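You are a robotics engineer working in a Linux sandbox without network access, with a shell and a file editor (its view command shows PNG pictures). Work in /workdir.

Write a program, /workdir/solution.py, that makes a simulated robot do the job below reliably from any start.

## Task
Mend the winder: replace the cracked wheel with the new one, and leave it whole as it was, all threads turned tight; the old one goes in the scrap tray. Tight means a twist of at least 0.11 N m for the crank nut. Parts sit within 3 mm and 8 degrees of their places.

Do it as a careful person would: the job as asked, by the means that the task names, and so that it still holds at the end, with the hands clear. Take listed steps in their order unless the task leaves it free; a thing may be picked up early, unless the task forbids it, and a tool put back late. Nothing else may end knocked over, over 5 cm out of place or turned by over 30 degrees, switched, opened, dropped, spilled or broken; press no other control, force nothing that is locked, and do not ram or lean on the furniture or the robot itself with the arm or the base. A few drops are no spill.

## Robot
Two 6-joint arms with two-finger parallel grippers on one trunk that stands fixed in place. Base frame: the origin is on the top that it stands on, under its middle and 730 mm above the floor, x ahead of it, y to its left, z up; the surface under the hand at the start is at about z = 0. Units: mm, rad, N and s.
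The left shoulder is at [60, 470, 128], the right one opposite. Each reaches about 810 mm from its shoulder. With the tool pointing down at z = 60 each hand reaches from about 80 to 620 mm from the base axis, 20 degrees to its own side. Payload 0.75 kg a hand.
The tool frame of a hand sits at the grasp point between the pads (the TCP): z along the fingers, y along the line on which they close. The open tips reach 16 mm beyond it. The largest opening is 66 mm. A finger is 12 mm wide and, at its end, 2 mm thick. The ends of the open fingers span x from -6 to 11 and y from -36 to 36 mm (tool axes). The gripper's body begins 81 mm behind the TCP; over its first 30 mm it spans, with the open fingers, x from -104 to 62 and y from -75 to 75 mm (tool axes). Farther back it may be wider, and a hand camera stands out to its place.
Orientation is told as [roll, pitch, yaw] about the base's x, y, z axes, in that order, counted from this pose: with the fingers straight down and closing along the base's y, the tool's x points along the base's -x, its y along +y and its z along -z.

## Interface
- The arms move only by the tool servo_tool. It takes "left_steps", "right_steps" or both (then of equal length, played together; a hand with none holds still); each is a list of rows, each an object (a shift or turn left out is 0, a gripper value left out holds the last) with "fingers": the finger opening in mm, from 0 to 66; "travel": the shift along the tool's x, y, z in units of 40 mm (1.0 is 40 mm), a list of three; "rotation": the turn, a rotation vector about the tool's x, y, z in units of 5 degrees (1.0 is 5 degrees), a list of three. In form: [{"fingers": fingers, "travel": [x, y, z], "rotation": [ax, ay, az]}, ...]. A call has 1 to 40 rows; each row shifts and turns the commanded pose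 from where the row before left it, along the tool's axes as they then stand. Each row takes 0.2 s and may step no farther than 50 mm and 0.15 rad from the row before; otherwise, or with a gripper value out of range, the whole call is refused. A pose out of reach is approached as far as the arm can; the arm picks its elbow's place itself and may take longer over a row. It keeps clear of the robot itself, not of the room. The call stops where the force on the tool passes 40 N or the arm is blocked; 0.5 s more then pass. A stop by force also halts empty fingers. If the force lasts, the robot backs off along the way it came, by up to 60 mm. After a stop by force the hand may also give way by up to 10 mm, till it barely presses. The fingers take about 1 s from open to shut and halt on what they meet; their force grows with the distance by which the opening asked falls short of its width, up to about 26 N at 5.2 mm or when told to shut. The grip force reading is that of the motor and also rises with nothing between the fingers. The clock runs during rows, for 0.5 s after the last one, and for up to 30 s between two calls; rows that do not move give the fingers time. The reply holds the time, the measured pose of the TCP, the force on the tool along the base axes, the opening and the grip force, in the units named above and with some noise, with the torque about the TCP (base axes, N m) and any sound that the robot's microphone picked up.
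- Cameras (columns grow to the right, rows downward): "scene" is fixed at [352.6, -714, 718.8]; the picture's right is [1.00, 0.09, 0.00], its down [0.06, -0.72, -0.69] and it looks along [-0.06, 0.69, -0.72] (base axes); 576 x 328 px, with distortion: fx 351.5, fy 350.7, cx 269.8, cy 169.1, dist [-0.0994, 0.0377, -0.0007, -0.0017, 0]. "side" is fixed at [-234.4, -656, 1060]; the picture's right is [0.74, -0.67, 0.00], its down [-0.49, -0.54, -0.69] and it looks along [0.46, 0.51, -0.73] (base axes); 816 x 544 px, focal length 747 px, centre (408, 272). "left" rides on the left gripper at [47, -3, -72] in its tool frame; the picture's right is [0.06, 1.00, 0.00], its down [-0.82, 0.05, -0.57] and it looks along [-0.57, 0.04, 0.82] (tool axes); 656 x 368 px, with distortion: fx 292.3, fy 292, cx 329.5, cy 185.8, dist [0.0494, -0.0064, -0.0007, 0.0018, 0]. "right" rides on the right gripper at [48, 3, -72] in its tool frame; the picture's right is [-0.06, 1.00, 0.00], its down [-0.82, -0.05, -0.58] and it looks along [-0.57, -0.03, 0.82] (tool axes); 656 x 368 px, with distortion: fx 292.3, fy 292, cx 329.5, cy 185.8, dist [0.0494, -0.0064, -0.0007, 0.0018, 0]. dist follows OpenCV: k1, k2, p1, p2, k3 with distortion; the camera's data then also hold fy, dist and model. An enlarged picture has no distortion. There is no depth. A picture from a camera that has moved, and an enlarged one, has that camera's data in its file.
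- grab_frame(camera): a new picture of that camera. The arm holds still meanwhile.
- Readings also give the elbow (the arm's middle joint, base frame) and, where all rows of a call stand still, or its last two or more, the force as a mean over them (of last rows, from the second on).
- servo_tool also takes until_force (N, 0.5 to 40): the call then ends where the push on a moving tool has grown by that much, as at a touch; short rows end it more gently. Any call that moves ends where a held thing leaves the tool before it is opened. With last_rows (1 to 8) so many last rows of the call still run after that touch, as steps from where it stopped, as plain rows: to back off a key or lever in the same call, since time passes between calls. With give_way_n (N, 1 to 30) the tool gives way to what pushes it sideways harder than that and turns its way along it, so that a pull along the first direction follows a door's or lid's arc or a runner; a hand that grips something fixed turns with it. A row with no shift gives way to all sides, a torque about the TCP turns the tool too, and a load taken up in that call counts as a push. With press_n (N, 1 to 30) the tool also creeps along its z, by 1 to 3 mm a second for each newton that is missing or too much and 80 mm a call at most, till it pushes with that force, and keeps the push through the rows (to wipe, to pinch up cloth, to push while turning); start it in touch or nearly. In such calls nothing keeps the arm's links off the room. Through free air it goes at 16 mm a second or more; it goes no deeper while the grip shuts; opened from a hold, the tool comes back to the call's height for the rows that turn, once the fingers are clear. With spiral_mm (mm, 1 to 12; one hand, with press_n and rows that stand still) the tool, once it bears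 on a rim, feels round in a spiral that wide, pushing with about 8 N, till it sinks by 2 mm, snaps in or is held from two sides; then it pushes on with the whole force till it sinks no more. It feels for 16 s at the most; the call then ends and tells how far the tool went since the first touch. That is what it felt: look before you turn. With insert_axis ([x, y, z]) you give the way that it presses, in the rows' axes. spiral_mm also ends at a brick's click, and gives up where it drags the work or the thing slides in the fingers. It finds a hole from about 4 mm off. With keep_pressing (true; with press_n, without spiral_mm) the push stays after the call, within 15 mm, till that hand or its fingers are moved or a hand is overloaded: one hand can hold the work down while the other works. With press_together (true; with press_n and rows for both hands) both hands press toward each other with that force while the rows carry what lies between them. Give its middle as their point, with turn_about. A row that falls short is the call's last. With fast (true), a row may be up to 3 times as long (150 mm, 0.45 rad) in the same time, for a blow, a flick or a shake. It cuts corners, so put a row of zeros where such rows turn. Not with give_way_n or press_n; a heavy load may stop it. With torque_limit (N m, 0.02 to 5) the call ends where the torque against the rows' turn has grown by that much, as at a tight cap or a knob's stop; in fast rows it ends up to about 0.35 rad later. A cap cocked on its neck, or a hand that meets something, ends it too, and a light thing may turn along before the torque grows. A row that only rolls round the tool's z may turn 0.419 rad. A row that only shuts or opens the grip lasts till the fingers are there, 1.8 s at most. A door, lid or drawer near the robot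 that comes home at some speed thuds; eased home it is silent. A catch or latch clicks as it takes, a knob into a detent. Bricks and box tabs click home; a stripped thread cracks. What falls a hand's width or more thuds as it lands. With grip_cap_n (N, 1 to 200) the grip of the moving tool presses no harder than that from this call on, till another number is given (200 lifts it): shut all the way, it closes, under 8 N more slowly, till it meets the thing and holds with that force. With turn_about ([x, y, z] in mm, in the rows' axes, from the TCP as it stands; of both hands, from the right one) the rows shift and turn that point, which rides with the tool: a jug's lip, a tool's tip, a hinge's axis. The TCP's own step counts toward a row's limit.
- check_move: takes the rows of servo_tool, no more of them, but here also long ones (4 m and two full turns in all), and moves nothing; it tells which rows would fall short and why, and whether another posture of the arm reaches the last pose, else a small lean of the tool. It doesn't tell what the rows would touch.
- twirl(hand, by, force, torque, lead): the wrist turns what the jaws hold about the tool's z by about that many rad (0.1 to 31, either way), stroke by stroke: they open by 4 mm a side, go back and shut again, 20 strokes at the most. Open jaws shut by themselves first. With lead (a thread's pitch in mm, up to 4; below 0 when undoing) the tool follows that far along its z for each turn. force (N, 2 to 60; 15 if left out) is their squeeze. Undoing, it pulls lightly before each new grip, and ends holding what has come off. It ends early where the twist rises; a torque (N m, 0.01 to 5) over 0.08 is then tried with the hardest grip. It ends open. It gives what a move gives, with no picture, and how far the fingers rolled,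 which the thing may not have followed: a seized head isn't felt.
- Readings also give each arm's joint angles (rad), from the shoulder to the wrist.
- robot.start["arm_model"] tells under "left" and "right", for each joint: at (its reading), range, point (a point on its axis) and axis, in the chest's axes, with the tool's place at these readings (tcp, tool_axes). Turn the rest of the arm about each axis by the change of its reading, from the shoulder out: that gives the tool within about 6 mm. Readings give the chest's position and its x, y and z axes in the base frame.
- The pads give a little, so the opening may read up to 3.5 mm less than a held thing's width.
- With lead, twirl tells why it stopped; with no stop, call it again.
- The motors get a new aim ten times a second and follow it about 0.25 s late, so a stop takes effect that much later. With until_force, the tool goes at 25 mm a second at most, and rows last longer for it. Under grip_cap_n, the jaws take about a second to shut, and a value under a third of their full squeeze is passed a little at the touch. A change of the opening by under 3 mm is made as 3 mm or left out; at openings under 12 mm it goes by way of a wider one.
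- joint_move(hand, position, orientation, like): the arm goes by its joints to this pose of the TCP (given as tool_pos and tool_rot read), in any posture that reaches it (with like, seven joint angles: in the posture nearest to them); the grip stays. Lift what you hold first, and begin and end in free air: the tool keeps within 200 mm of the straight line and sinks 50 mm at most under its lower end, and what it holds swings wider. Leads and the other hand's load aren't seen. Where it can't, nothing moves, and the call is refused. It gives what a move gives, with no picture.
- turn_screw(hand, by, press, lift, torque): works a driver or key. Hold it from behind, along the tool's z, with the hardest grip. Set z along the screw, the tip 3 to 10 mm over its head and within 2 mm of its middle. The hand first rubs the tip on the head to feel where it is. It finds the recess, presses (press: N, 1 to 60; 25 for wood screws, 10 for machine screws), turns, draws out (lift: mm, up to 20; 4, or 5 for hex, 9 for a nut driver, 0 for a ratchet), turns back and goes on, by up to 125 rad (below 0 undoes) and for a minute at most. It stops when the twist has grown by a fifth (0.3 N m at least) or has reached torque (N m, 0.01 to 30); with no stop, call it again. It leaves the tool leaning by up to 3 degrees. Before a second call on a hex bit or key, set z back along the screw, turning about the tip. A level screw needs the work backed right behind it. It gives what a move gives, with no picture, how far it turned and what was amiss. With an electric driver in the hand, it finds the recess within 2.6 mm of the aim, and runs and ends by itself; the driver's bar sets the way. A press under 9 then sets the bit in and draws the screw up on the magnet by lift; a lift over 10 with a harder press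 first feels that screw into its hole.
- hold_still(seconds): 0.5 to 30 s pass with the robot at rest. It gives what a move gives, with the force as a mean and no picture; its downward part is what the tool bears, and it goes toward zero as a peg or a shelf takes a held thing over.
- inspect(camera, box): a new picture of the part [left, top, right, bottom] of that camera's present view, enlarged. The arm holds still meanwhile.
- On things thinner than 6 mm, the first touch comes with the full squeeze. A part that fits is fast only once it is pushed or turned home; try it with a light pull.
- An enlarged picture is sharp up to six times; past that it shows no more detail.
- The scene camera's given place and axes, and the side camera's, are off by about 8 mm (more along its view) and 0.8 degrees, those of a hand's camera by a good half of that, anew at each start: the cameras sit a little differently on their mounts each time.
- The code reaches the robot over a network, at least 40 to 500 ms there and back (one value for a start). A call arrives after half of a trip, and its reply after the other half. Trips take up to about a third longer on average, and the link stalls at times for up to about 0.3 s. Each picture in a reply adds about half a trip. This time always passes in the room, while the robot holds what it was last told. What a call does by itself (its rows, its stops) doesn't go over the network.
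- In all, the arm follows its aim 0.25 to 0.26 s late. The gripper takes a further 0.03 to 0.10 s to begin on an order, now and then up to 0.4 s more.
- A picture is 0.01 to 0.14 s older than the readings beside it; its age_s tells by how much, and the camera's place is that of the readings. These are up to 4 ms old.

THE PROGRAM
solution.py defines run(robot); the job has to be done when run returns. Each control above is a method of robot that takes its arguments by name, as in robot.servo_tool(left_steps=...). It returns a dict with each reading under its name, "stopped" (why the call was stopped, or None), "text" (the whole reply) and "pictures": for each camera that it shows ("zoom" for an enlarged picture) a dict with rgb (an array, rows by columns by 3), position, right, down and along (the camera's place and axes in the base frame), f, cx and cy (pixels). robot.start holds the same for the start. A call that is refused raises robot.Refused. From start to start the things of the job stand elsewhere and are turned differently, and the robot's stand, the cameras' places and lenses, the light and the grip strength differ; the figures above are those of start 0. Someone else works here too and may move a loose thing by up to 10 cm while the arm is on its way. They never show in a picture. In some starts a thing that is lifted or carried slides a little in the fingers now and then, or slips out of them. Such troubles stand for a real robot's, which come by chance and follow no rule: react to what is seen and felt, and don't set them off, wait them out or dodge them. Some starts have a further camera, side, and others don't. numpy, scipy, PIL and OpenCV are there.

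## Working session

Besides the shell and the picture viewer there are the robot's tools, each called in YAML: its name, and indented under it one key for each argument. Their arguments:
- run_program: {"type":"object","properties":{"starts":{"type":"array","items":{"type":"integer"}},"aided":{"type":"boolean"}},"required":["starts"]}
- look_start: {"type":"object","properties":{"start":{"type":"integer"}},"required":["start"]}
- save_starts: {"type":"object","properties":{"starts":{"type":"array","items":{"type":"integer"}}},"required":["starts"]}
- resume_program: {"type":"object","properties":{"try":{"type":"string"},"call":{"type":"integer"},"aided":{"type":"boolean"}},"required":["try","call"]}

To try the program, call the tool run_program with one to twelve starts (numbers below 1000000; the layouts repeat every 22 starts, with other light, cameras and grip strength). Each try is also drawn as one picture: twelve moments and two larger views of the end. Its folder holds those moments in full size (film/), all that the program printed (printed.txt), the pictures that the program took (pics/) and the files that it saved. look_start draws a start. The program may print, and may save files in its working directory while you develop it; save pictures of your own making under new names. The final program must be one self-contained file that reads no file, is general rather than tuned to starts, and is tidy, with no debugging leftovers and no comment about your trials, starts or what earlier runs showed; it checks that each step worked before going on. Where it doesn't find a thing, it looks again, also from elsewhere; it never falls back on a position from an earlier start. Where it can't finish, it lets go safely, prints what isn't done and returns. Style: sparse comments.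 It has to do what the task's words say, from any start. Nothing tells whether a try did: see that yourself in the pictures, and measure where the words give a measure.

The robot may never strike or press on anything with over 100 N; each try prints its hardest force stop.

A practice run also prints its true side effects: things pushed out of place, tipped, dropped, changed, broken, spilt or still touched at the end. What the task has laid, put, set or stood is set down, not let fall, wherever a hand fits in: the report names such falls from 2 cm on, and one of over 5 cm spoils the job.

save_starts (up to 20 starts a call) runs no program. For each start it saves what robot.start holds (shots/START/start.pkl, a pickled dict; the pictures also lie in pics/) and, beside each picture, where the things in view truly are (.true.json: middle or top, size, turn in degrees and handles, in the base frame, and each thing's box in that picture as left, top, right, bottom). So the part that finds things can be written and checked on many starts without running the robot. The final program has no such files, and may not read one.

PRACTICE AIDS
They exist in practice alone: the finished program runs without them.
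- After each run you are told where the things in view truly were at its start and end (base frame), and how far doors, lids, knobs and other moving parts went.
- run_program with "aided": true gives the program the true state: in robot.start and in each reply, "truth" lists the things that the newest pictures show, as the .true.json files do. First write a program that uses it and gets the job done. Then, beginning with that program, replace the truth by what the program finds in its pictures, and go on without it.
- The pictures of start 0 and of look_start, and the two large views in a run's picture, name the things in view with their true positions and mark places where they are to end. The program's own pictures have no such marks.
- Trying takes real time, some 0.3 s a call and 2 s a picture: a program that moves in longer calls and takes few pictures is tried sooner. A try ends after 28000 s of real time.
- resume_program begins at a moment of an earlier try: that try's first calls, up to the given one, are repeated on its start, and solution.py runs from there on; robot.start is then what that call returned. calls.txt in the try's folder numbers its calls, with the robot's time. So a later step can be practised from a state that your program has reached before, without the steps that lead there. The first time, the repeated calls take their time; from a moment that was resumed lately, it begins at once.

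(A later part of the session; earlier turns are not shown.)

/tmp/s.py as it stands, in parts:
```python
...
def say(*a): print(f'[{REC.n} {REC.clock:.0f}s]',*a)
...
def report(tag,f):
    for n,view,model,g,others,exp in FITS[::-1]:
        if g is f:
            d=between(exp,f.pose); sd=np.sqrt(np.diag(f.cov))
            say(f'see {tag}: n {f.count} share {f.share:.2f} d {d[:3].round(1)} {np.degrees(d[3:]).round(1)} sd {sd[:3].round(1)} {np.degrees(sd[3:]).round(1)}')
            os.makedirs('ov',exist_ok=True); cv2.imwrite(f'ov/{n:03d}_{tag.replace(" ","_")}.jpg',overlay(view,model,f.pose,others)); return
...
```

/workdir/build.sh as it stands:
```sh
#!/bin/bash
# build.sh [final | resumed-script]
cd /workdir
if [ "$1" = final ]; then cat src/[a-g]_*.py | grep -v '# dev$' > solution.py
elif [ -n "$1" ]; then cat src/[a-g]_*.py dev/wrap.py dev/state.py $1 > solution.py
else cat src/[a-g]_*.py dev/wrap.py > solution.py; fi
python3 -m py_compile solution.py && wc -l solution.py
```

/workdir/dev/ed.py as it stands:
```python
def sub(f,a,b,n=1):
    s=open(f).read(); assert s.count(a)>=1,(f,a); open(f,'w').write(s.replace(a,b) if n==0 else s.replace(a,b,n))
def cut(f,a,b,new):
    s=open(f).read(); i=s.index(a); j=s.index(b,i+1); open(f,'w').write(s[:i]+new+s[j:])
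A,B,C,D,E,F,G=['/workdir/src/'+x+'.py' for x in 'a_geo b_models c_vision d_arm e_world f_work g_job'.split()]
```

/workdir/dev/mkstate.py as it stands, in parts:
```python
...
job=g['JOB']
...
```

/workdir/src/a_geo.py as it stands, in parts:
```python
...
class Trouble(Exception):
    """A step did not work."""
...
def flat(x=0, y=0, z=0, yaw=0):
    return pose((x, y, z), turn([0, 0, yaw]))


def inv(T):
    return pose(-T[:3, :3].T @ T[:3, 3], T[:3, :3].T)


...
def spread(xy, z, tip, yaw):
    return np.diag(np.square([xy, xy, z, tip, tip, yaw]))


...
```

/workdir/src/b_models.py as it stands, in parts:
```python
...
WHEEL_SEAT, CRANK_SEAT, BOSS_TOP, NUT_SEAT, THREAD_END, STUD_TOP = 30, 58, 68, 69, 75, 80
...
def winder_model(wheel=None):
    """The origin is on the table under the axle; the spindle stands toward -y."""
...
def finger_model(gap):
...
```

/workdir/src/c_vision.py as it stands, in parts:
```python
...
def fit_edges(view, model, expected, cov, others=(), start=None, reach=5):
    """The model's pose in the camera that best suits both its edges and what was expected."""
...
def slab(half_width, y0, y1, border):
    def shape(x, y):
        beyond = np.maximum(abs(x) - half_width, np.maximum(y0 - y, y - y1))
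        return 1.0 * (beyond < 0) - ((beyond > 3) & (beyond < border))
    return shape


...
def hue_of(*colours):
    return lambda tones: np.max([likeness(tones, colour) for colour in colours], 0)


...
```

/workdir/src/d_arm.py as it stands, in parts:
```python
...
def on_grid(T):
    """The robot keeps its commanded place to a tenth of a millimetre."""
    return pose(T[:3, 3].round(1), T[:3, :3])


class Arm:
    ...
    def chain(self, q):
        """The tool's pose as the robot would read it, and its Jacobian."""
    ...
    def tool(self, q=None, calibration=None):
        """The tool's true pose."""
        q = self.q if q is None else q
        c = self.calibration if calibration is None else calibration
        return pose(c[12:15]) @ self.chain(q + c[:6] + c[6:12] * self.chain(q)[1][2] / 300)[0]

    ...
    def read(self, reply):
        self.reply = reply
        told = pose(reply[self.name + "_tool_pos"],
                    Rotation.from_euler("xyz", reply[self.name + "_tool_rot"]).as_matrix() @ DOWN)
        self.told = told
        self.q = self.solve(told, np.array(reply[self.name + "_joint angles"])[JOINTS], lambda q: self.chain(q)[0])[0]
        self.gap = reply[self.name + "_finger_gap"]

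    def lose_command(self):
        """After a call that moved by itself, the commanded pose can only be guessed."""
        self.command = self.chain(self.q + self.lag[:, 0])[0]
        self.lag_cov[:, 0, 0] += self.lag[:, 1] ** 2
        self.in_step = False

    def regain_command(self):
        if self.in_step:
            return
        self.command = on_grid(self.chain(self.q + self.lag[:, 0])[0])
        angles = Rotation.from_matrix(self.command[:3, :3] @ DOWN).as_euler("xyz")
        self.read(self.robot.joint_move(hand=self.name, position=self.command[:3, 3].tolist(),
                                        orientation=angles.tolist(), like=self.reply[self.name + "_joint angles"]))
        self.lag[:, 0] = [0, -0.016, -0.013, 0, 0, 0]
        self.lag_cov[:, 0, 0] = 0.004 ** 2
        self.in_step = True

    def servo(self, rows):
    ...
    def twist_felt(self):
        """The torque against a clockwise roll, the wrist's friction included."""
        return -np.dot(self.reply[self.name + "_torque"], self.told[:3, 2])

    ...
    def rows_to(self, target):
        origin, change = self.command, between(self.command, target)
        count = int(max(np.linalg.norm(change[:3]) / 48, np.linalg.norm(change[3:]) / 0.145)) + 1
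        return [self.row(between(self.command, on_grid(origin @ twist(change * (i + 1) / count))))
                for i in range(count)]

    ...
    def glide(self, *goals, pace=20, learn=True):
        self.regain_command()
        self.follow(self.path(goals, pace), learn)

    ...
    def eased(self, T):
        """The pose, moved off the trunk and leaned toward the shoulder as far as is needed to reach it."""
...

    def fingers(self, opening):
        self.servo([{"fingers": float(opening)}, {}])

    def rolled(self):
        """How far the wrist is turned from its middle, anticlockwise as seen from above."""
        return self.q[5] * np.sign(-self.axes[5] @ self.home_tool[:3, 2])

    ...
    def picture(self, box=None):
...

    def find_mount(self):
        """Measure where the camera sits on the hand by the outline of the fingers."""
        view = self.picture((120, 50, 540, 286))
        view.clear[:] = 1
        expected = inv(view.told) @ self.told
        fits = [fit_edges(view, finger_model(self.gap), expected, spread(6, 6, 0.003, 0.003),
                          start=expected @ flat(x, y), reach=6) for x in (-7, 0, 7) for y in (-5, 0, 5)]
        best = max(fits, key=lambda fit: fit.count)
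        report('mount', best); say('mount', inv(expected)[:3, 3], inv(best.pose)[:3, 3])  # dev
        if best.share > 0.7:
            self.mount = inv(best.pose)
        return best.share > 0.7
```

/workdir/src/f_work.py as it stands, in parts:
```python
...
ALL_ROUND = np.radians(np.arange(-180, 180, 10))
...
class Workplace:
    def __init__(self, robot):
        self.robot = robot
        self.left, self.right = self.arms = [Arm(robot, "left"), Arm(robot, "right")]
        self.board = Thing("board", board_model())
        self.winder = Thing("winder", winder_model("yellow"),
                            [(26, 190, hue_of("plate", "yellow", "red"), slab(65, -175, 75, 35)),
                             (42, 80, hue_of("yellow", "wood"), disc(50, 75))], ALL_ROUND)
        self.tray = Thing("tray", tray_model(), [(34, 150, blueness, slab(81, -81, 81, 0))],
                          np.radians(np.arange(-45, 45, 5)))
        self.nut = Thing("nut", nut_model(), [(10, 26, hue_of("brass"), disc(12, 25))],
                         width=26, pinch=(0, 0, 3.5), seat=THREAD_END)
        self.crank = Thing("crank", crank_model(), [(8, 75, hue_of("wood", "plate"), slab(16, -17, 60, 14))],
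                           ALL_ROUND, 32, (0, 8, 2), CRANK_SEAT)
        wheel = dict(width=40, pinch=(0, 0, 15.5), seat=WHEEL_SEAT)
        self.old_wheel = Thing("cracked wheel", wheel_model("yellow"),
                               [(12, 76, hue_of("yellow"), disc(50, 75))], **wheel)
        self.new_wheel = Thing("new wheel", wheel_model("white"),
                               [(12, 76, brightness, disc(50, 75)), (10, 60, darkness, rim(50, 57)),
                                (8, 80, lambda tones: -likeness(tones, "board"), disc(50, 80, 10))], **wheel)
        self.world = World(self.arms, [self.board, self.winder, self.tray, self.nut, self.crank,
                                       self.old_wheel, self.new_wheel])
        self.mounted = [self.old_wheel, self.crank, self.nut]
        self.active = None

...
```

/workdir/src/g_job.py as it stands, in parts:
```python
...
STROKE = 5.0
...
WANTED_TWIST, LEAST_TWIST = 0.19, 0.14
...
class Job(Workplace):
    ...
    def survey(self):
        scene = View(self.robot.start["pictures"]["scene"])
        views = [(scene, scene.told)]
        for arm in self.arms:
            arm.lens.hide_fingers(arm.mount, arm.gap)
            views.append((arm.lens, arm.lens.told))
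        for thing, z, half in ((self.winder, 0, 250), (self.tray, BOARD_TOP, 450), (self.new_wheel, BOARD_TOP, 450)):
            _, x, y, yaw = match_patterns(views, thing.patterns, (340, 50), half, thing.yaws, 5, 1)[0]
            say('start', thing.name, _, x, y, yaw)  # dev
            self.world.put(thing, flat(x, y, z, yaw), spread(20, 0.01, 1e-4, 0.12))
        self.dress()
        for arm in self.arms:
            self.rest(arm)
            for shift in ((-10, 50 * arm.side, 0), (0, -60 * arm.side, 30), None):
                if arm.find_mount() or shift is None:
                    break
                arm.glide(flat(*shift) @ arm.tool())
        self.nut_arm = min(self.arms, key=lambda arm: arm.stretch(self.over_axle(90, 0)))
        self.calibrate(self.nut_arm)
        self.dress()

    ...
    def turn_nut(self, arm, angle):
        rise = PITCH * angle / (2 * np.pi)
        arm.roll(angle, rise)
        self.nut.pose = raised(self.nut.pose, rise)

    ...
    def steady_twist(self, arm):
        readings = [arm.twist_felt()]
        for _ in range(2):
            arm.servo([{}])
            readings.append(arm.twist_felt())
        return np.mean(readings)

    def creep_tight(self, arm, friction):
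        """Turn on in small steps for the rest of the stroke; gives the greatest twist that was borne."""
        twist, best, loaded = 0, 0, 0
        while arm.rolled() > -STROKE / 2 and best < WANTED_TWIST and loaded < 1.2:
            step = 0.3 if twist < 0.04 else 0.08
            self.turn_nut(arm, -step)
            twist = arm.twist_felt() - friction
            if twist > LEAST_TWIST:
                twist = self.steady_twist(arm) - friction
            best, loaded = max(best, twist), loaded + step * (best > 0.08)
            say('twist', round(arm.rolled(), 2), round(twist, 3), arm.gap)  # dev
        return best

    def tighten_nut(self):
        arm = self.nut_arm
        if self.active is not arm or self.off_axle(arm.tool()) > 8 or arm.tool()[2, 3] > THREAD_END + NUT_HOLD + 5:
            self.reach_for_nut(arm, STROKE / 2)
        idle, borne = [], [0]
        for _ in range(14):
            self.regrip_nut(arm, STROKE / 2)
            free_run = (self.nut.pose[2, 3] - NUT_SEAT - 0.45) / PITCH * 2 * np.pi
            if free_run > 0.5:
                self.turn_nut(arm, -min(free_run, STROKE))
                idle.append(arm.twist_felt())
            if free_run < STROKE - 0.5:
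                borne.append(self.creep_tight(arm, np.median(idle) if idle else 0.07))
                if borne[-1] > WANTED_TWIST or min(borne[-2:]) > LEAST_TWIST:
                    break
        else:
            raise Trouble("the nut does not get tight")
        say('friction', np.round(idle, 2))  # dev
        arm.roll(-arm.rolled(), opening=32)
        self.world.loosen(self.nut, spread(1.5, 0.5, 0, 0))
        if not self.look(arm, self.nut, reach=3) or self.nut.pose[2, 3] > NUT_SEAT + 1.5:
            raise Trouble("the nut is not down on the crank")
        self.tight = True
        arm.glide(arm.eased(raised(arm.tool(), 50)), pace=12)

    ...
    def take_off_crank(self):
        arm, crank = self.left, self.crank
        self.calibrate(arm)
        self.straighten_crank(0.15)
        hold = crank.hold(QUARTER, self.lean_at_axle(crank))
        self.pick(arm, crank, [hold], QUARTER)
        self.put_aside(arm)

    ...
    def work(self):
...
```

View /workdir/pics/a.png

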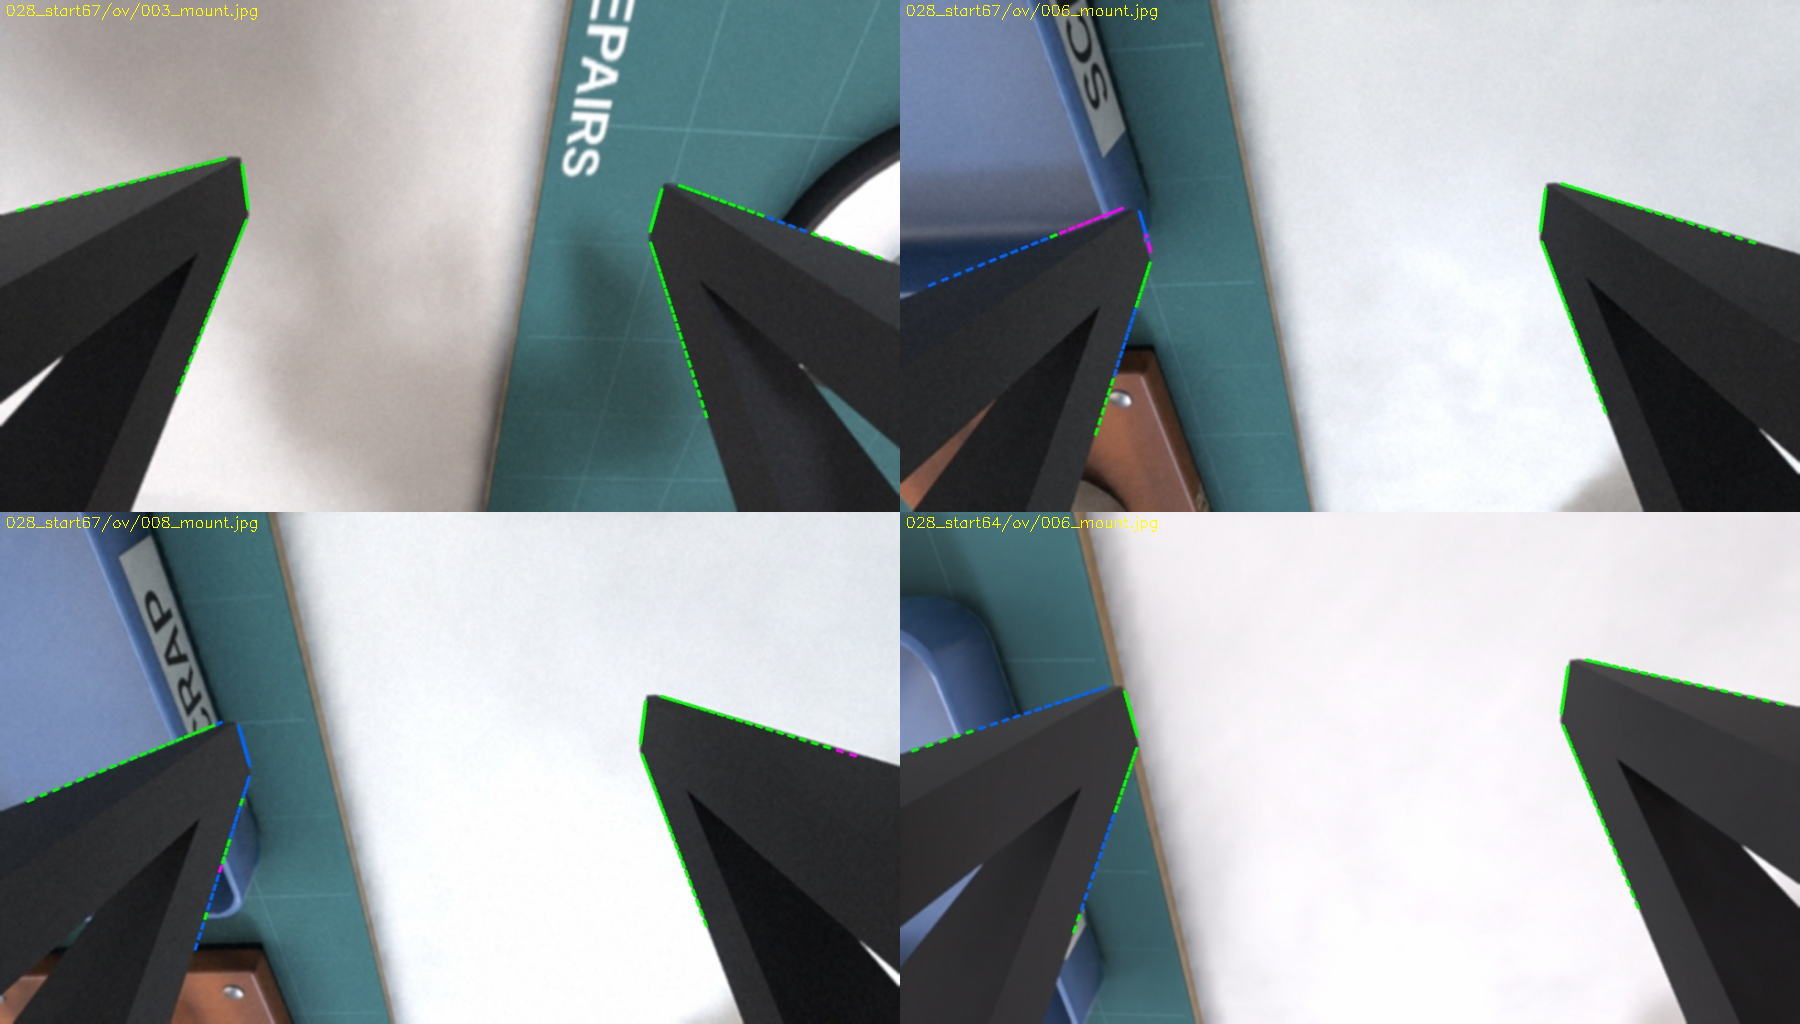

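```bash
cd /workdir && cat > /tmp/e2.py <<'EOF'
exec(open('/workdir/dev/ed.py').read())
cut(D,'    def find_mount(self):',"\n\n\n" if False else "        return best.share > 0.7",'''    def fit_fingers(self):
        view = self.picture((120, 50, 540, 286))
        view.clear[:] = 1
        expected = inv(view.told) @ self.told
        fits = [fit_edges(view, finger_model(self.gap), expected, spread(6, 6, 0.003, 0.003),
                          start=expected @ flat(x, y), reach=6) for x in (-8, 0, 8) for y in (-6, 0, 6)]
        report('mount', max(fits, key=lambda fit: fit.count))  # dev
        return max(fits, key=lambda fit: fit.count)

    def find_mount(self):
        """Measure where the camera sits on the hand by the outline of the fingers, against a light ground if need be."""
        fits = [self.fit_fingers()]
        for shift in ((-15, 50 * self.side, 0), (-15, -90 * self.side, 0)):
            if fits[-1].share < 0.75:
                self.glide(self.eased(flat(*shift) @ self.tool()))
                fits.append(self.fit_fingers())
        best = max(fits, key=lambda fit: fit.count)
        if best.share < 0.5:
            raise Trouble(f"the {self.name} camera does not make out its fingers")
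        self.mount = inv(best.pose)
''')
sub(D,"        return best.share > 0.7\n","")
cut(G,'            for shift in ((-10, 50 * arm.side, 0)','        self.nut_arm = min','            arm.find_mount()\n')
sub(F,'''[(8, 75, hue_of("wood", "plate"), slab(16, -17, 60, 14))],
                           ALL_ROUND, 32, (0, 8, 2), CRANK_SEAT)''','''[(8, 75, hue_of("wood", "plate"), slab(16, -17, 60, 14)),
                                                    (8, 75, hue_of("wood"), slab(16, -17, 40, 14))],
                           ALL_ROUND, 32, (0, 8, 2), CRANK_SEAT)''')
EOF
python3 /tmp/e2.py && tail -30 src/d_arm.py && python3 dev/mkstate.py runs/028_start67 80 && cat > dev/r1.py <<'EOF'
def resumed(job):
    job.calibrated.append(job.left)
    job.take_off_crank()
EOF
./build.sh dev/r1.py
```

```text
            self.read(reply)
        view = View(reply["pictures"][self.name if box is None else "zoom"])
        view.hide_fingers(self.camera_mount(), self.gap)
        return view

    def close_up(self, points):
        return self.picture(zoom_box(self.lens, apply(inv(self.camera()), points)))

    def fit_fingers(self):
        view = self.picture((120, 50, 540, 286))
        view.clear[:] = 1
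        expected = inv(view.told) @ self.told
        fits = [fit_edges(view, finger_model(self.gap), expected, spread(6, 6, 0.003, 0.003),
                          start=expected @ flat(x, y), reach=6) for x in (-8, 0, 8) for y in (-6, 0, 6)]
        report('mount', max(fits, key=lambda fit: fit.count))  # dev
        return max(fits, key=lambda fit: fit.count)

    def find_mount(self):
        """Measure where the camera sits on the hand by the outline of the fingers, against a light ground if need be."""
        fits = [self.fit_fingers()]
        for shift in ((-15, 50 * self.side, 0), (-15, -90 * self.side, 0)):
            if fits[-1].share < 0.75:
                self.glide(self.eased(flat(*shift) @ self.tool()))
                fits.append(self.fit_fingers())
        best = max(fits, key=lambda fit: fit.count)
        if best.share < 0.5:
            raise Trouble(f"the {self.name} camera does not make out its fingers")
        self.mount = inv(best.pose)


state at 80 ['left', 'right', 'board', 'winder', 'tray', 'nut', 'crank', 'old_wheel', 'new_wheel', 'mounted', 'active', 'nut_arm', 'stray', 'calibrated', 'scrapped', 'tight']
1785 solution.py
```

resume_program:
  try: "028_start67"
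  call: 80

```text
start 67: the program ran to its end; ended at 207 s after 29 calls; force stops 0; side effects: none; picture: runs/029_start67/film.png
truly, at the start (base frame, mm): new wheel middle [294.0, 231.0, 27.0], turned -88.0 degrees; crank middle [272.0, 12.0, 84.0], turned 90.0 degrees; crank nut middle [272.0, -10.0, 76.0], turned -90.0 degrees; cracked wheel middle [272.0, -10.0, 49.0], turned -90.0 degrees; scrap tray top [272.0, -310.0, 12.0], turned -90.0 degrees; winder base middle [272.0, -60.0, 87.0], turned -90.0 degrees; parts board middle [272.0, -60.0, 4.0], turned -90.0 degrees; winder leaflet middle [522.0, -65.0, 133.0], turned -88.0 degrees; scrap tray middle [272.0, -310.0, 23.0], turned -90.0 degrees
truly, at the end (base frame, mm): new wheel middle [294.0, 231.0, 27.0], turned -88.0 degrees; crank middle [118.0, 289.0, 26.0], turned 57.0 degrees; crank nut middle [131.0, -190.0, 7.0], turned 6.0 degrees; cracked wheel middle [272.0, -10.0, 49.0], turned -91.0 degrees; scrap tray top [272.0, -310.0, 12.0], turned -90.0 degrees; scrap tray middle [272.0, -310.0, 23.0], turned -90.0 degrees; winder base middle [272.0, -60.0, 87.0], turned -90.0 degrees; parts board middle [272.0, -60.0, 4.0], turned -90.0 degrees; thread reel middle [177.0, -640.0, 21.0], turned -90.0 degrees
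[83 155s] see winder: n 165 share 0.84 d [ 0.1 -0.1 -0.2] [-0.  0. -0.] sd [0.1 0.1 0.2] [0.1 0.1 0.1]
[83 155s]     winder [282.2  -9.2   0. ] yaw 0.1 tip [-0.  0.] | tool [263.2  -9.6 178.4] yaw 0.1 tip [-0.7  0.8]
[84 155s] see crank: n 79 share 0.91 d [0.2 0.2 0.1] [ -0.2  -0.  -49.9] sd [0.3 0.2 0.8] [0.5 0.4 0.3]
[84 155s]     crank [282.2  -9.2  58.1] yaw -49.8 tip [0.  0.2] | tool [263.   -9.8 178.4] yaw 0.1 tip [-0.7  0.8]
[87 166s] settled in 1 [-1.2  0.9 -0.3] [3. 4. 1.]
[90 172s] settled in 1 [ 0.2  0.4 -0.7] [-1.  0. -2.]
[95 180s] see winder: n 173 share 0.85 d [ 0.8  1.  -0.1] [-0.1 -0.   0.2] sd [0.1 0.1 0.2] [0.1 0.1 0.1]
[95 180s]     winder [282.8  -8.3  -0. ] yaw 0.1 tip [-0.  0.] | tool [261.3  -9.5 180.6] yaw -0.0 tip [-0.2  1.1]
[96 180s] see crank: n 83 share 0.91 d [ 0.8  0.7 -0.4] [-0.3 -0.1 -1. ] sd [0.3 0.2 0.7] [0.5 0.6 0.3]
[96 180s]     crank [283.1  -7.9  57.6] yaw -1.0 tip [-0.1  0.3] | tool [260.9  -9.8 180.6] yaw -0.1 tip [-0.2  1.1]
[99 186s] see crank: n 109 share 0.87 d [-2.5 -1.   1. ] [-2.6 -1.7 -1.2] sd [0.1 0.2 0.4] [0.4 0.3 0.1]
[99 186s]     crank [280.9  -8.7  58.3] yaw -2.1 tip [-1.8  2.9] | tool [284.3   1.9 125.9] yaw 88.7 tip [-0.1  0. ]
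[100 188s] settled in 1 [ 1.   0.7 -0.1] [ 1.  2. -1.]
[101 190s] settled in 1 [0.5 0.4 0.5] [4. 4. 4.]
[101 190s] pick [0.36 0.55 0.47 0.   0.   0.  ]
[105 199s] see held crank: n 96 share 0.91 d [ 0.1  0.2 -0. ] [-2.9 -1.2  0.5] sd [0.1 0.2 0.3] [0.3 0.3 0.1]
[105 199s]     grip [ 0.4 10.2 16.7] yaw 89.4 tip [ 1.1 -3.1]
[106 201s] settled in 1 [-1.7  0.1 -1.2] [ 9.  2. -9.]
[107 202s] set down [111.5 268.7   1.1] yaw -33.4 tip [-0.1  0.5] 15.4
[109 207s] cpu 2
```

```bash
cd /workdir && python3 dev/mkstate.py runs/025_start44 202 && cat > dev/r1.py <<'EOF'
def resumed(job):
    job.winder.model = winder_model("white")
    real = job.pick
    def once(*a, **k):
        job.pick = real
    job.pick = once
    job.work()
EOF
./build.sh dev/r1.py
```

```text
state at 202 ['left', 'right', 'board', 'winder', 'tray', 'nut', 'crank', 'old_wheel', 'new_wheel', 'mounted', 'active', 'nut_arm', 'stray', 'calibrated', 'scrapped', 'tight']
1789 solution.py
```

resume_program:
  try: "025_start44"
  call: 202

```text
start 44: the program ran to its end; ended at 476 s after 100 calls; force stops 0; side effects: none; picture: runs/030_start44/film.png
truly, at the start (base frame, mm): new wheel middle [375.0, 227.0, 27.0], turned 173.0 degrees; crank middle [372.0, 12.0, 84.0], turned 90.0 degrees; crank nut middle [372.0, -10.0, 76.0], turned -90.0 degrees; cracked wheel middle [372.0, -10.0, 49.0], turned -90.0 degrees; scrap tray top [372.0, -310.0, 12.0], turned -90.0 degrees; winder base middle [372.0, -60.0, 87.0], turned -90.0 degrees; parts board middle [372.0, -60.0, 4.0], turned -90.0 degrees; scrap tray middle [372.0, -310.0, 23.0], turned -90.0 degrees; winder leaflet middle [632.0, -41.0, 133.0], turned -89.0 degrees
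truly, at the end (base frame, mm): new wheel middle [363.0, -15.0, 49.0], turned -87.0 degrees; crank middle [362.0, 8.0, 84.0], turned 93.0 degrees; crank nut middle [362.0, -14.0, 76.0], turned -46.0 degrees; cracked wheel middle [374.0, -308.0, 31.0], turned -165.0 degrees; scrap tray top [372.0, -310.0, 12.0], turned -90.0 degrees; scrap tray middle [372.0, -310.0, 23.0], turned -90.0 degrees; winder base middle [365.0, -64.0, 87.0], turned -87.0 degrees; parts board middle [372.0, -60.0, 4.0], turned -90.0 degrees; thread reel middle [277.0, -640.0, 21.0], turned -90.0 degrees
254 416s]     nut [373.8 -12.2  70.3] yaw 0.5 tip [-0.1  0. ] | tool [374.3 -12.6  92.2] yaw -164.8 tip [0.2 0.1]
[255 417s] settled in 1 [0.1 0.4 0.5] [0. 2. 5.]
[255 417s] grip [-0.2 -0.4 19.5] yaw -162.0 tip [-0.1 -0. ]
[259 426s] see nut: n 84 share 0.88 d [-2.7 -1.   0. ] [ 0. -0. -0.] sd [0.1 0.  0.1] [0.1 0.1 0.8]
[259 426s]     nut [371.1 -13.2  69.5] yaw 0.5 tip [-0.1  0. ] | tool [371.2 -13.3  91.1] yaw -164.2 tip [0.1 0.4]
[260 427s] settled in 1 [0.4 0.1 0.5] [ 4. -3.  5.]
[260 427s] grip [-0.4 -0.  19.5] yaw -161.8 tip [0.2 0.2]
[262 430s] twist 2.25 0.016 24.7
[263 430s] twist 1.95 -0.025 24.7
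[264 432s] twist 1.65 0.025 24.7
[265 432s] twist 1.36 -0.001 24.7
[266 434s] twist 1.05 -0.011 24.7
[267 434s] twist 0.76 0.019 24.7
[268 436s] twist 0.46 0.024 24.7
[269 436s] twist 0.16 0.003 24.7
[270 438s] twist -0.14 -0.018 24.7
[271 438s] twist -0.45 -0.011 24.6
[272 440s] twist -0.74 0.005 24.6
[273 440s] twist -1.04 0.026 24.6
[274 442s] twist -1.35 0.028 24.6
[275 442s] twist -1.64 0.035 24.6
[276 444s] twist -1.95 0.015 24.6
[277 444s] twist -2.24 -0.011 24.6
[278 446s] twist -2.54 0.059 23.2
[280 449s] see nut: n 33 share 0.34 d [-2.  -0.8  0.1] [ 0. -0. -0.] sd [0.2 0.1 0.3] [0.1 0.1 0.8]
[281 449s] see nut: n 86 share 0.90 d [-3.3 -1.7  0. ] [ 0. -0. -0.] sd [0.1 0.  0.1] [0.1 0.1 0.8]
[281 449s]     nut [367.8 -15.   68.7] yaw 0.5 tip [-0.1  0. ] | tool [368.6 -12.9  90.6] yaw -164.4 tip [ 0.2 -0.2]
[282 451s] settled in 1 [-0.7  0.6  0. ] [ 3. -1.  7.]
[282 451s] grip [ 0.7 -0.5 20. ] yaw -161.8 tip [0.1 0.1]
[286 455s] twist 2.26 0.175 25.0
[287 456s] twist 2.18 0.131 25.0
[288 457s] twist 2.1 0.07 24.7
[289 458s] twist 2.02 0.03 24.5
[292 460s] twist 1.73 0.445 23.5
[292 460s] friction [0.07 0.07 0.04 0.1  0.07 0.06]
[294 463s] see nut: n 84 share 0.88 d [ 0.5 -0.2  0.5] [-0. -0. -0.] sd [0.1 0.1 0.2] [0.2 0.2 0.8]
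[294 463s]     nut [368.1 -15.   68.6] yaw 0.5 tip [-0.1  0. ] | tool [365.8 -16.8  88.7] yaw 52.5 tip [-0.   0.4]
[295 465s] ===== set the crank as it stood
[298 469s] see winder: n 159 share 0.93 d [-9.4 -4.8 -0.2] [-0.1  0.1  2.4] sd [0.2 0.1 0.3] [0.1 0.2 0.1]
[298 469s]     winder [371.4 -14.8   0. ] yaw 2.7 tip [-0. -0.] | tool [359.  -10.1 181.4] yaw 0.3 tip [-5.  -8.1]
[299 469s] see crank: n 62 share 0.87 d [0.1 0.5 0. ] [-0.  0.  1.] sd [0.4 0.3 0.8] [0.5 0.5 0.4]
[299 469s]     crank [371.5 -14.6  58. ] yaw 3.6 tip [0.  0.1] | tool [359.  -10.4 181.4] yaw 0.3 tip [-5.  -8.1]
The winder is mended.
[302 476s] cpu 4
```

```bash
cd /workdir && head -70 runs/030_start44/printed.txt | cut -c1-170; for r in 025_start44 026_start49 028_start64; do echo $r; grep twist runs/$r/printed.txt | tail -22 | awk '{printf "%s:%s:%s  ", $4,$5,$6}'; echo; done
```

```text
[202 0s] ===== start the nut on its thread
[204 336s] see winder: n 113 share 0.98 d [ 0.4 -0.2  0.1] [0.  0.1 0.1] sd [0.1 0.2 0.2] [0.2 0.2 0.3]
[204 336s]     winder [377.3 -10.6   0. ] yaw 0.5 tip [-0.  0.] | tool [356.6 -11.4 121.2] yaw 90.4 tip [-1.  -1.3]
[207 339s] see held nut: n 70 share 0.86 d [-0.8 -2.6  0.3] [ 1.2 -0.5 -0. ] sd [0.2 0.5 0.5] [0.6 0.5 0.1]
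[207 339s]     grip [ 1.1  3.7 17.8] yaw -105.1 tip [0.3 0.9]
[209 341s] settled in 2 [ 0.1 -0.5 -1.3] [ 1.  0. -3.]
[210 342s] slip [-0.5 -0.8  4.6] yaw -0.0 tip [-0. -0.] wanted 4.3 [3.1, 3.4, -0.7]
[211 344s] slip [-0.1 -0.5  3.6] yaw -0.1 tip [0.2 0.1] wanted -0.4 [2.0, 2.9, 5.9]
[213 345s] see held nut: n 66 share 0.80 d [ 0.4  0.1 -0.4] [ 0.4  0.5 -0. ] sd [0.4 0.1 0.3] [0.4 0.5 0.1]
[213 345s]     grip [-4.1  0.1 18.2] yaw 0.0 tip [-0.5  0.4]
[215 347s] settled in 2 [-0.3  0.3 -0.1] [-2.  1.  2.]
[216 349s] slip [ 0.8 -0.7  1.3] yaw 0.1 tip [-0.1  0.1] wanted 1.7 [-0.4, -0.2, -0.2]
[217 350s] slip [ 0.8 -0.1 -0.1] yaw 0.1 tip [-0.1  0. ] wanted -1.5 [0.0, 0.2, 8.0]
[219 351s] see nut: n 81 share 0.84 d [-1.2 -0.3 -0.7] [-0.1 -0.1 -0. ] sd [0.2 0.1 0.2] [0.2 0.2 0.8]
[219 351s]     nut [376.6 -11.   74.9] yaw 0.5 tip [-0.  0.] | tool [381.8 -10.2  88.7] yaw -164.2 tip [0.8 0.2]
[221 354s] settled in 2 [1.1 0.2 1.1] [  8. -10.  -6.]
[221 354s] grip [-0.9 -0.1 18.9] yaw -161.6 tip [0.6 0.4]
[226 361s] pull 0.1 [-3.2, -5.5, -9.3]
[227 362s] ===== tighten the nut
[229 366s] see nut: n 80 share 0.83 d [-2.3 -0.6  0.3] [-0.1 -0.1  0. ] sd [0.2 0.1 0.2] [0.2 0.2 0.8]
[229 366s]     nut [376.1 -11.1  74.4] yaw 0.5 tip [-0.  0.] | tool [377.6 -12.   94.4] yaw -163.9 tip [0.7 0.7]
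[230 368s] settled in 1 [-0.6 -0.5  1.6] [ 3. -4. -1.]
[230 368s] grip [ 0.7  0.6 18.4] yaw -161.8 tip [0.2 0.1]
[234 376s] see nut: n 83 share 0.86 d [-0.7 -0.4  0.1] [-0.  -0.1 -0. ] sd [0.1 0.1 0.2] [0.2 0.2 0.8]
[234 376s]     nut [375.3 -11.5  73.6] yaw 0.5 tip [-0.  0.] | tool [374.5 -11.   94.5] yaw -164.7 tip [0.1 0.2]
[235 377s] settled in 1 [0.8 0.3 1.2] [ 2. -5.  4.]
[235 377s] grip [-0.7 -0.3 18.8] yaw -162.1 tip [0.3 0.1]
[239 386s] see nut: n 78 share 0.85 d [-1.  -0.6 -0.2] [-0. -0.  0.] sd [0.1 0.1 0.2] [0.2 0.2 0.8]
[239 386s]     nut [374.3 -12.1  72.6] yaw 0.5 tip [-0.  0.] | tool [375.  -14.4  92.7] yaw -165.0 tip [0.1 0.4]
[240 387s] settled in 1 [ 1.1 -0.2 -1.7] [-1. -4.  2.]
[240 387s] grip [-1.   0.2 21.7] yaw -161.9 tip [ 0.3 -0.1]
[244 396s] see nut: n 82 share 0.85 d [0.1 0.2 0.2] [-0. -0.  0.] sd [0.1 0.1 0.2] [0.2 0.2 0.8]
[244 396s]     nut [374.4 -12.   71.9] yaw 0.5 tip [-0.  0.] | tool [372.8 -10.9  93. ] yaw -164.3 tip [-0.  -0.1]
[245 397s] settled in 1 [ 0.4  0.7 -1. ] [ 3. -1.  0.]
[245 397s] grip [-0.4 -0.7 21. ] yaw -161.8 tip [0.1 0.2]
[249 406s] see nut: n 83 share 0.86 d [ 0.1  0.1 -0.1] [-0. -0. -0.] sd [0.1 0.  0.1] [0.1 0.2 0.8]
[249 406s]     nut [374.4 -11.9  71. ] yaw 0.5 tip [-0.1  0. ] | tool [375.3 -13.2  90. ] yaw -164.6 tip [-0.2  0.2]
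[250 407s] settled in 1 [-0.7  0.8  0.8] [2. 3. 2.]
[250 407s] grip [ 0.7 -0.8 19.2] yaw -161.9 tip [-0.1  0.1]
[254 416s] see nut: n 83 share 0.86 d [-0.6 -0.3  0. ] [-0. -0. -0.] sd [0.1 0.  0.1] [0.1 0.1 0.8]
[254 416s]     nut [373.8 -12.2  70.3] yaw 0.5 tip [-0.1  0. ] | tool [374.3 -12.6  92.2] yaw -164.8 tip [0.2 0.1]
[255 417s] settled in 1 [0.1 0.4 0.5] [0. 2. 5.]
[255 417s] grip [-0.2 -0.4 19.5] yaw -162.0 tip [-0.1 -0. ]
[259 426s] see nut: n 84 share 0.88 d [-2.7 -1.   0. ] [ 0. -0. -0.] sd [0.1 0.  0.1] [0.1 0.1 0.8]
[259 426s]     nut [371.1 -13.2  69.5] yaw 0.5 tip [-0.1  0. ] | tool [371.2 -13.3  91.1] yaw -164.2 tip [0.1 0.4]
[260 427s] settled in 1 [0.4 0.1 0.5] [ 4. -3.  5.]
[260 427s] grip [-0.4 -0.  19.5] yaw -161.8 tip [0.2 0.2]
[262 430s] twist 2.25 0.016 24.7
[263 430s] twist 1.95 -0.025 24.7
[264 432s] twist 1.65 0.025 24.7
[265 432s] twist 1.36 -0.001 24.7
[266 434s] twist 1.05 -0.011 24.7
[267 434s] twist 0.76 0.019 24.7
[268 436s] twist 0.46 0.024 24.7
[269 436s] twist 0.16 0.003 24.7
[270 438s] twist -0.14 -0.018 24.7
[271 438s] twist -0.45 -0.011 24.6
[272 440s] twist -0.74 0.005 24.6
[273 440s] twist -1.04 0.026 24.6
[274 442s] twist -1.35 0.028 24.6
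[275 442s] twist -1.64 0.035 24.6
[276 444s] twist -1.95 0.015 24.6
[277 444s] twist -2.24 -0.011 24.6
[278 446s] twist -2.54 0.059 23.2
[280 449s] see nut: n 33 share 0.34 d [-2.  -0.8  0.1] [ 0. -0. -0.] sd [0.2 0.1 0.3] [0.1 0.1 0.8]
[281 449s] see nut: n 86 share 0.90 d [-3.3 -1.7  0. ] [ 0. -0. -0.] sd [0.1 0.  0.1] [0.1 0.1 0.8]
[281 449s]     nut [367.8 -15.   68.7] yaw 0.5 tip [-0.1  0. ] | tool [368.6 -12.9  90.6] yaw -164.4 tip [ 0.2 -0.2]
[282 451s] settled in 1 [-0.7  0.6  0. ] [ 3. -1.  7.]
[282 451s] grip [ 0.7 -0.5 20. ] yaw -161.8 tip [0.1 0.1]
[286 455s] twist 2.26 0.175 25.0
025_start44
-1.01:-0.001:23.2  -1.32:0.007:23.2  -1.62:-0.019:23.2  -1.91:-0.012:23.2  -2.22:-0.007:23.2  -2.52:0.01:23.2  2.25:-0.055:24.8  1.95:0.016:24.8  1.66:-0.016:24.8  1.36:-0.012:24.8  1.06:-0.024:24.8  0.76:-0.01:24.8  0.46:0.033:24.8  0.16:0.01:24.8  -0.14:0.072:24.7  -0.22:-0.029:24.2  -0.52:0.123:23.2  -0.6:0.176:23.2  -0.68:0.206:23.2  
026_start49
-1.46:-0.005:23.0  -1.76:0.003:23.0  -2.06:-0.008:23.0  -2.36:-0.003:23.0  -2.66:-0.001:23.0  2.21:0.019:24.8  1.91:0.008:24.8  1.6:0.007:24.8  1.31:0.036:24.8  1.01:-0.023:24.8  0.71:0.031:24.8  0.41:0.033:24.8  0.11:0.032:24.8  -0.19:0.106:24.8  -0.27:0.122:24.8  -0.35:0.138:24.8  -0.42:0.187:24.8  -0.51:0.145:24.8  -0.59:0.103:24.8  -0.68:-0.095:24.2  -0.97:0.24:23.2  
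028_start64
-0.97:-0.026:23.9  -1.27:-0.003:23.9  -1.57:-0.071:23.8  -1.87:-0.023:23.8  -2.17:-0.013:23.8  -2.47:-0.035:23.8  -2.76:-0.036:23.8  2.15:0.014:24.8  1.85:-0.036:24.8  1.55:0.004:24.8  1.25:-0.006:24.8  0.95:0.002:24.8  0.65:0.004:24.8  0.35:0.014:24.8  0.06:0.132:24.8  -0.02:0.081:24.7  -0.11:-0.077:24.2  -0.4:0.153:23.1  -0.48:0.294:23.3  
```

```bash
cd /workdir && cat > /tmp/e3.py <<'EOF'
exec(open('/workdir/dev/ed.py').read())
sub(D,'''    def fingers(self, opening):
        self.servo([{"fingers": float(opening)}, {}])
''','''    def fingers(self, opening):
        """The lead on the joints is taken back first, or the arm would creep on."""
        self.servo(self.rows_to(self.at_ease()) + [{"fingers": float(opening)}, {}])
''')
sub(D,'''    def lose_command(self):
        """After a call that moved by itself, the commanded pose can only be guessed."""
        self.command = self.chain(self.q + self.lag[:, 0])[0]
''','''    def at_ease(self):
        """The command that just holds the arm where it is."""
        return self.chain(self.q + self.lag[:, 0])[0]

    def lose_command(self):
        """After a call that was cut short, the commanded pose can only be guessed."""
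        self.command = self.at_ease()
''')
sub(D,'self.command = on_grid(self.chain(self.q + self.lag[:, 0])[0])','self.command = on_grid(self.at_ease())')
cut(G,'        twist, best, loaded = 0, 0, 0','    def tighten_nut','''        best, loaded, small_steps = 0, 0, 2
        while arm.rolled() > -STROKE / 2 and best < WANTED_TWIST and loaded < 1.2:
            step, gap = 0.07 if small_steps > 0 else 0.22, arm.gap
            self.turn_nut(arm, -step)
            twist = arm.twist_felt() - friction
            if twist > LEAST_TWIST:
                twist = self.steady_twist(arm) - friction
            best, loaded = max(best, twist), loaded + step * (best > 0.08)
            small_steps = 6 if twist > 0.06 or abs(arm.gap - gap) > 0.25 else small_steps - 1
            say('twist', round(arm.rolled(), 2), round(twist, 3), arm.gap)  # dev
        return best

''')
EOF
python3 /tmp/e3.py; python3 dev/mkstate.py runs/030_start44 227 && cat > dev/r1.py <<'EOF'
def resumed(job):
    job.winder.model = winder_model("white")
    job.work()
EOF
./build.sh dev/r1.py
```

```text
state at 227 ['left', 'right', 'board', 'winder', 'tray', 'nut', 'crank', 'old_wheel', 'new_wheel', 'mounted', 'active', 'nut_arm', 'stray', 'calibrated', 'scrapped', 'tight', 'straight']
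1791 solution.py
```

resume_program:
  try: "030_start44"
  call: 227

```text
start 44: the program ran to its end; ended at 486 s after 83 calls; force stops 0; side effects: none; picture: runs/031_start44/film.png
truly, at the start (base frame, mm): new wheel middle [375.0, 227.0, 27.0], turned 173.0 degrees; crank middle [372.0, 12.0, 84.0], turned 90.0 degrees; crank nut middle [372.0, -10.0, 76.0], turned -90.0 degrees; cracked wheel middle [372.0, -10.0, 49.0], turned -90.0 degrees; scrap tray top [372.0, -310.0, 12.0], turned -90.0 degrees; winder base middle [372.0, -60.0, 87.0], turned -90.0 degrees; parts board middle [372.0, -60.0, 4.0], turned -90.0 degrees; scrap tray middle [372.0, -310.0, 23.0], turned -90.0 degrees; winder leaflet middle [632.0, -41.0, 133.0], turned -89.0 degrees
truly, at the end (base frame, mm): new wheel middle [366.0, -13.0, 49.0], turned -88.0 degrees; crank middle [366.0, 10.0, 84.0], turned 92.0 degrees; crank nut middle [366.0, -13.0, 76.0], turned -47.0 degrees; cracked wheel middle [374.0, -308.0, 31.0], turned -165.0 degrees; scrap tray top [372.0, -310.0, 12.0], turned -90.0 degrees; scrap tray middle [372.0, -310.0, 23.0], turned -90.0 degrees; winder base middle [368.0, -63.0, 87.0], turned -88.0 degrees; parts board middle [372.0, -60.0, 4.0], turned -90.0 degrees; thread reel middle [277.0, -640.0, 21.0], turned -90.0 degrees
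 -161.6 tip [0.3 0.2]
[259 422s] see nut: n 82 share 0.85 d [-1.1 -0.5  0.1] [-0. -0.  0.] sd [0.1 0.  0.1] [0.1 0.1 0.8]
[259 422s]     nut [372.9 -12.7  70.2] yaw 0.5 tip [-0.1  0. ] | tool [373.2 -13.3  90.9] yaw -164.7 tip [0.5 0.4]
[260 424s] settled in 1 [ 0.6 -0.2 -0.2] [ 8. -2.  6.]
[260 424s] grip [-0.5  0.3 20.2] yaw -162.0 tip [0.2 0.4]
[264 432s] see nut: n 82 share 0.85 d [-0.3 -0.2  0.3] [0. 0. 0.] sd [0.1 0.  0.1] [0.1 0.1 0.8]
[264 432s]     nut [372.6 -12.8  69.7] yaw 0.5 tip [-0.1  0. ] | tool [372.4 -13.9  90.1] yaw -165.0 tip [0.3 0.7]
[265 434s] settled in 1 [0.8 0.1 0.3] [ 0. -3.  6.]
[265 434s] grip [-0.7 -0.1 19.7] yaw -162.0 tip [0.2 0. ]
[268 438s] twist 0.69 0.032 23.2
[269 439s] twist 0.62 0.034 23.2
[270 440s] twist 0.4 -0.001 23.2
[271 441s] twist 0.18 0.029 23.2
[272 442s] twist -0.04 -0.02 23.2
[273 443s] twist -0.25 -0.0 23.2
[274 444s] twist -0.48 0.012 23.2
[275 445s] twist -0.7 -0.019 23.2
[276 446s] twist -0.92 -0.001 23.2
[277 447s] twist -1.14 0.025 23.2
[278 448s] twist -1.36 -0.008 23.2
[279 450s] twist -1.58 0.002 23.2
[280 450s] twist -1.8 -0.027 23.2
[281 452s] twist -2.02 0.009 23.2
[282 452s] twist -2.24 0.012 23.2
[283 454s] twist -2.46 0.02 23.2
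[284 454s] twist -2.67 0.138 23.2
[286 458s] see nut: n 87 share 0.91 d [-0.9 -0.8 -0.4] [ 0. -0.  0.] sd [0.1 0.  0.1] [0.1 0.1 0.8]
[286 458s]     nut [371.7 -13.6  68.5] yaw 0.5 tip [-0.1  0. ] | tool [371.9 -13.8  90.8] yaw -164.9 tip [0.3 0. ]
[287 460s] settled in 1 [-0.7  0.3 -0.4] [-0. -1.  3.]
[287 460s] grip [ 0.7 -0.3 20.4] yaw -161.8 tip [ 0.1 -0. ]
[291 464s] twist 2.48 0.136 24.7
[294 466s] twist 2.41 0.156 24.7
[297 469s] twist 2.35 0.172 24.7
[300 472s] twist 2.28 0.231 24.8
[300 472s] friction [0.04 0.1  0.07 0.07 0.07 0.1  0.07]
[302 474s] see nut: n 85 share 0.89 d [0.5 0.3 0.3] [-0. -0. -0.] sd [0.1 0.1 0.2] [0.2 0.2 0.8]
[302 474s]     nut [372.1 -13.2  68.5] yaw 0.5 tip [-0.1  0. ] | tool [371.6 -14.2  88.9] yaw 52.8 tip [0.2 0.1]
[303 476s] ===== set the crank as it stood
[306 480s] see winder: n 171 share 0.94 d [-5.3 -3.  -0.4] [ 0.  -0.   1.4] sd [0.2 0.1 0.3] [0.1 0.2 0.1]
[306 480s]     winder [373.9 -13.6   0. ] yaw 1.7 tip [-0. -0.] | tool [358.8 -11.5 180.7] yaw 0.4 tip [-5.  -7.7]
[307 480s] see crank: n 72 share 0.88 d [ 0.4 -0.  -0.4] [-0.3 -0.1  1. ] sd [0.3 0.2 0.6] [0.5 0.5 0.3]
[307 480s]     crank [374.1 -13.6  57.7] yaw 2.6 tip [-0.1  0.2] | tool [358.6 -11.5 180.8] yaw 0.4 tip [-5.  -7.7]
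The winder is mended.
[310 486s] cpu 2
```

View /workdir/runs/026_start49/film.png

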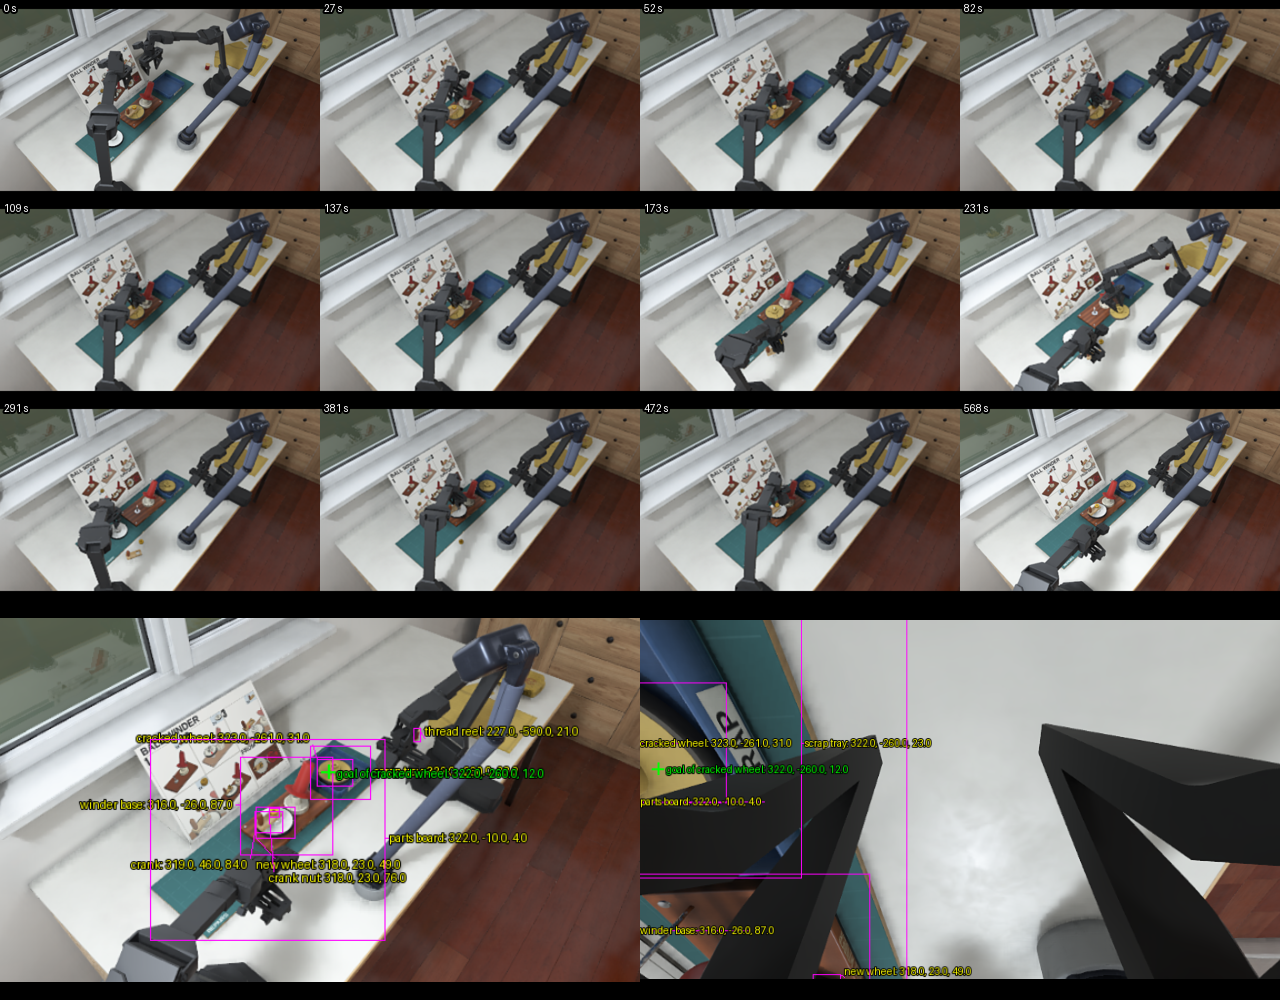

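```bash
cd /workdir && ./build.sh
```

```text
1787 solution.py
```

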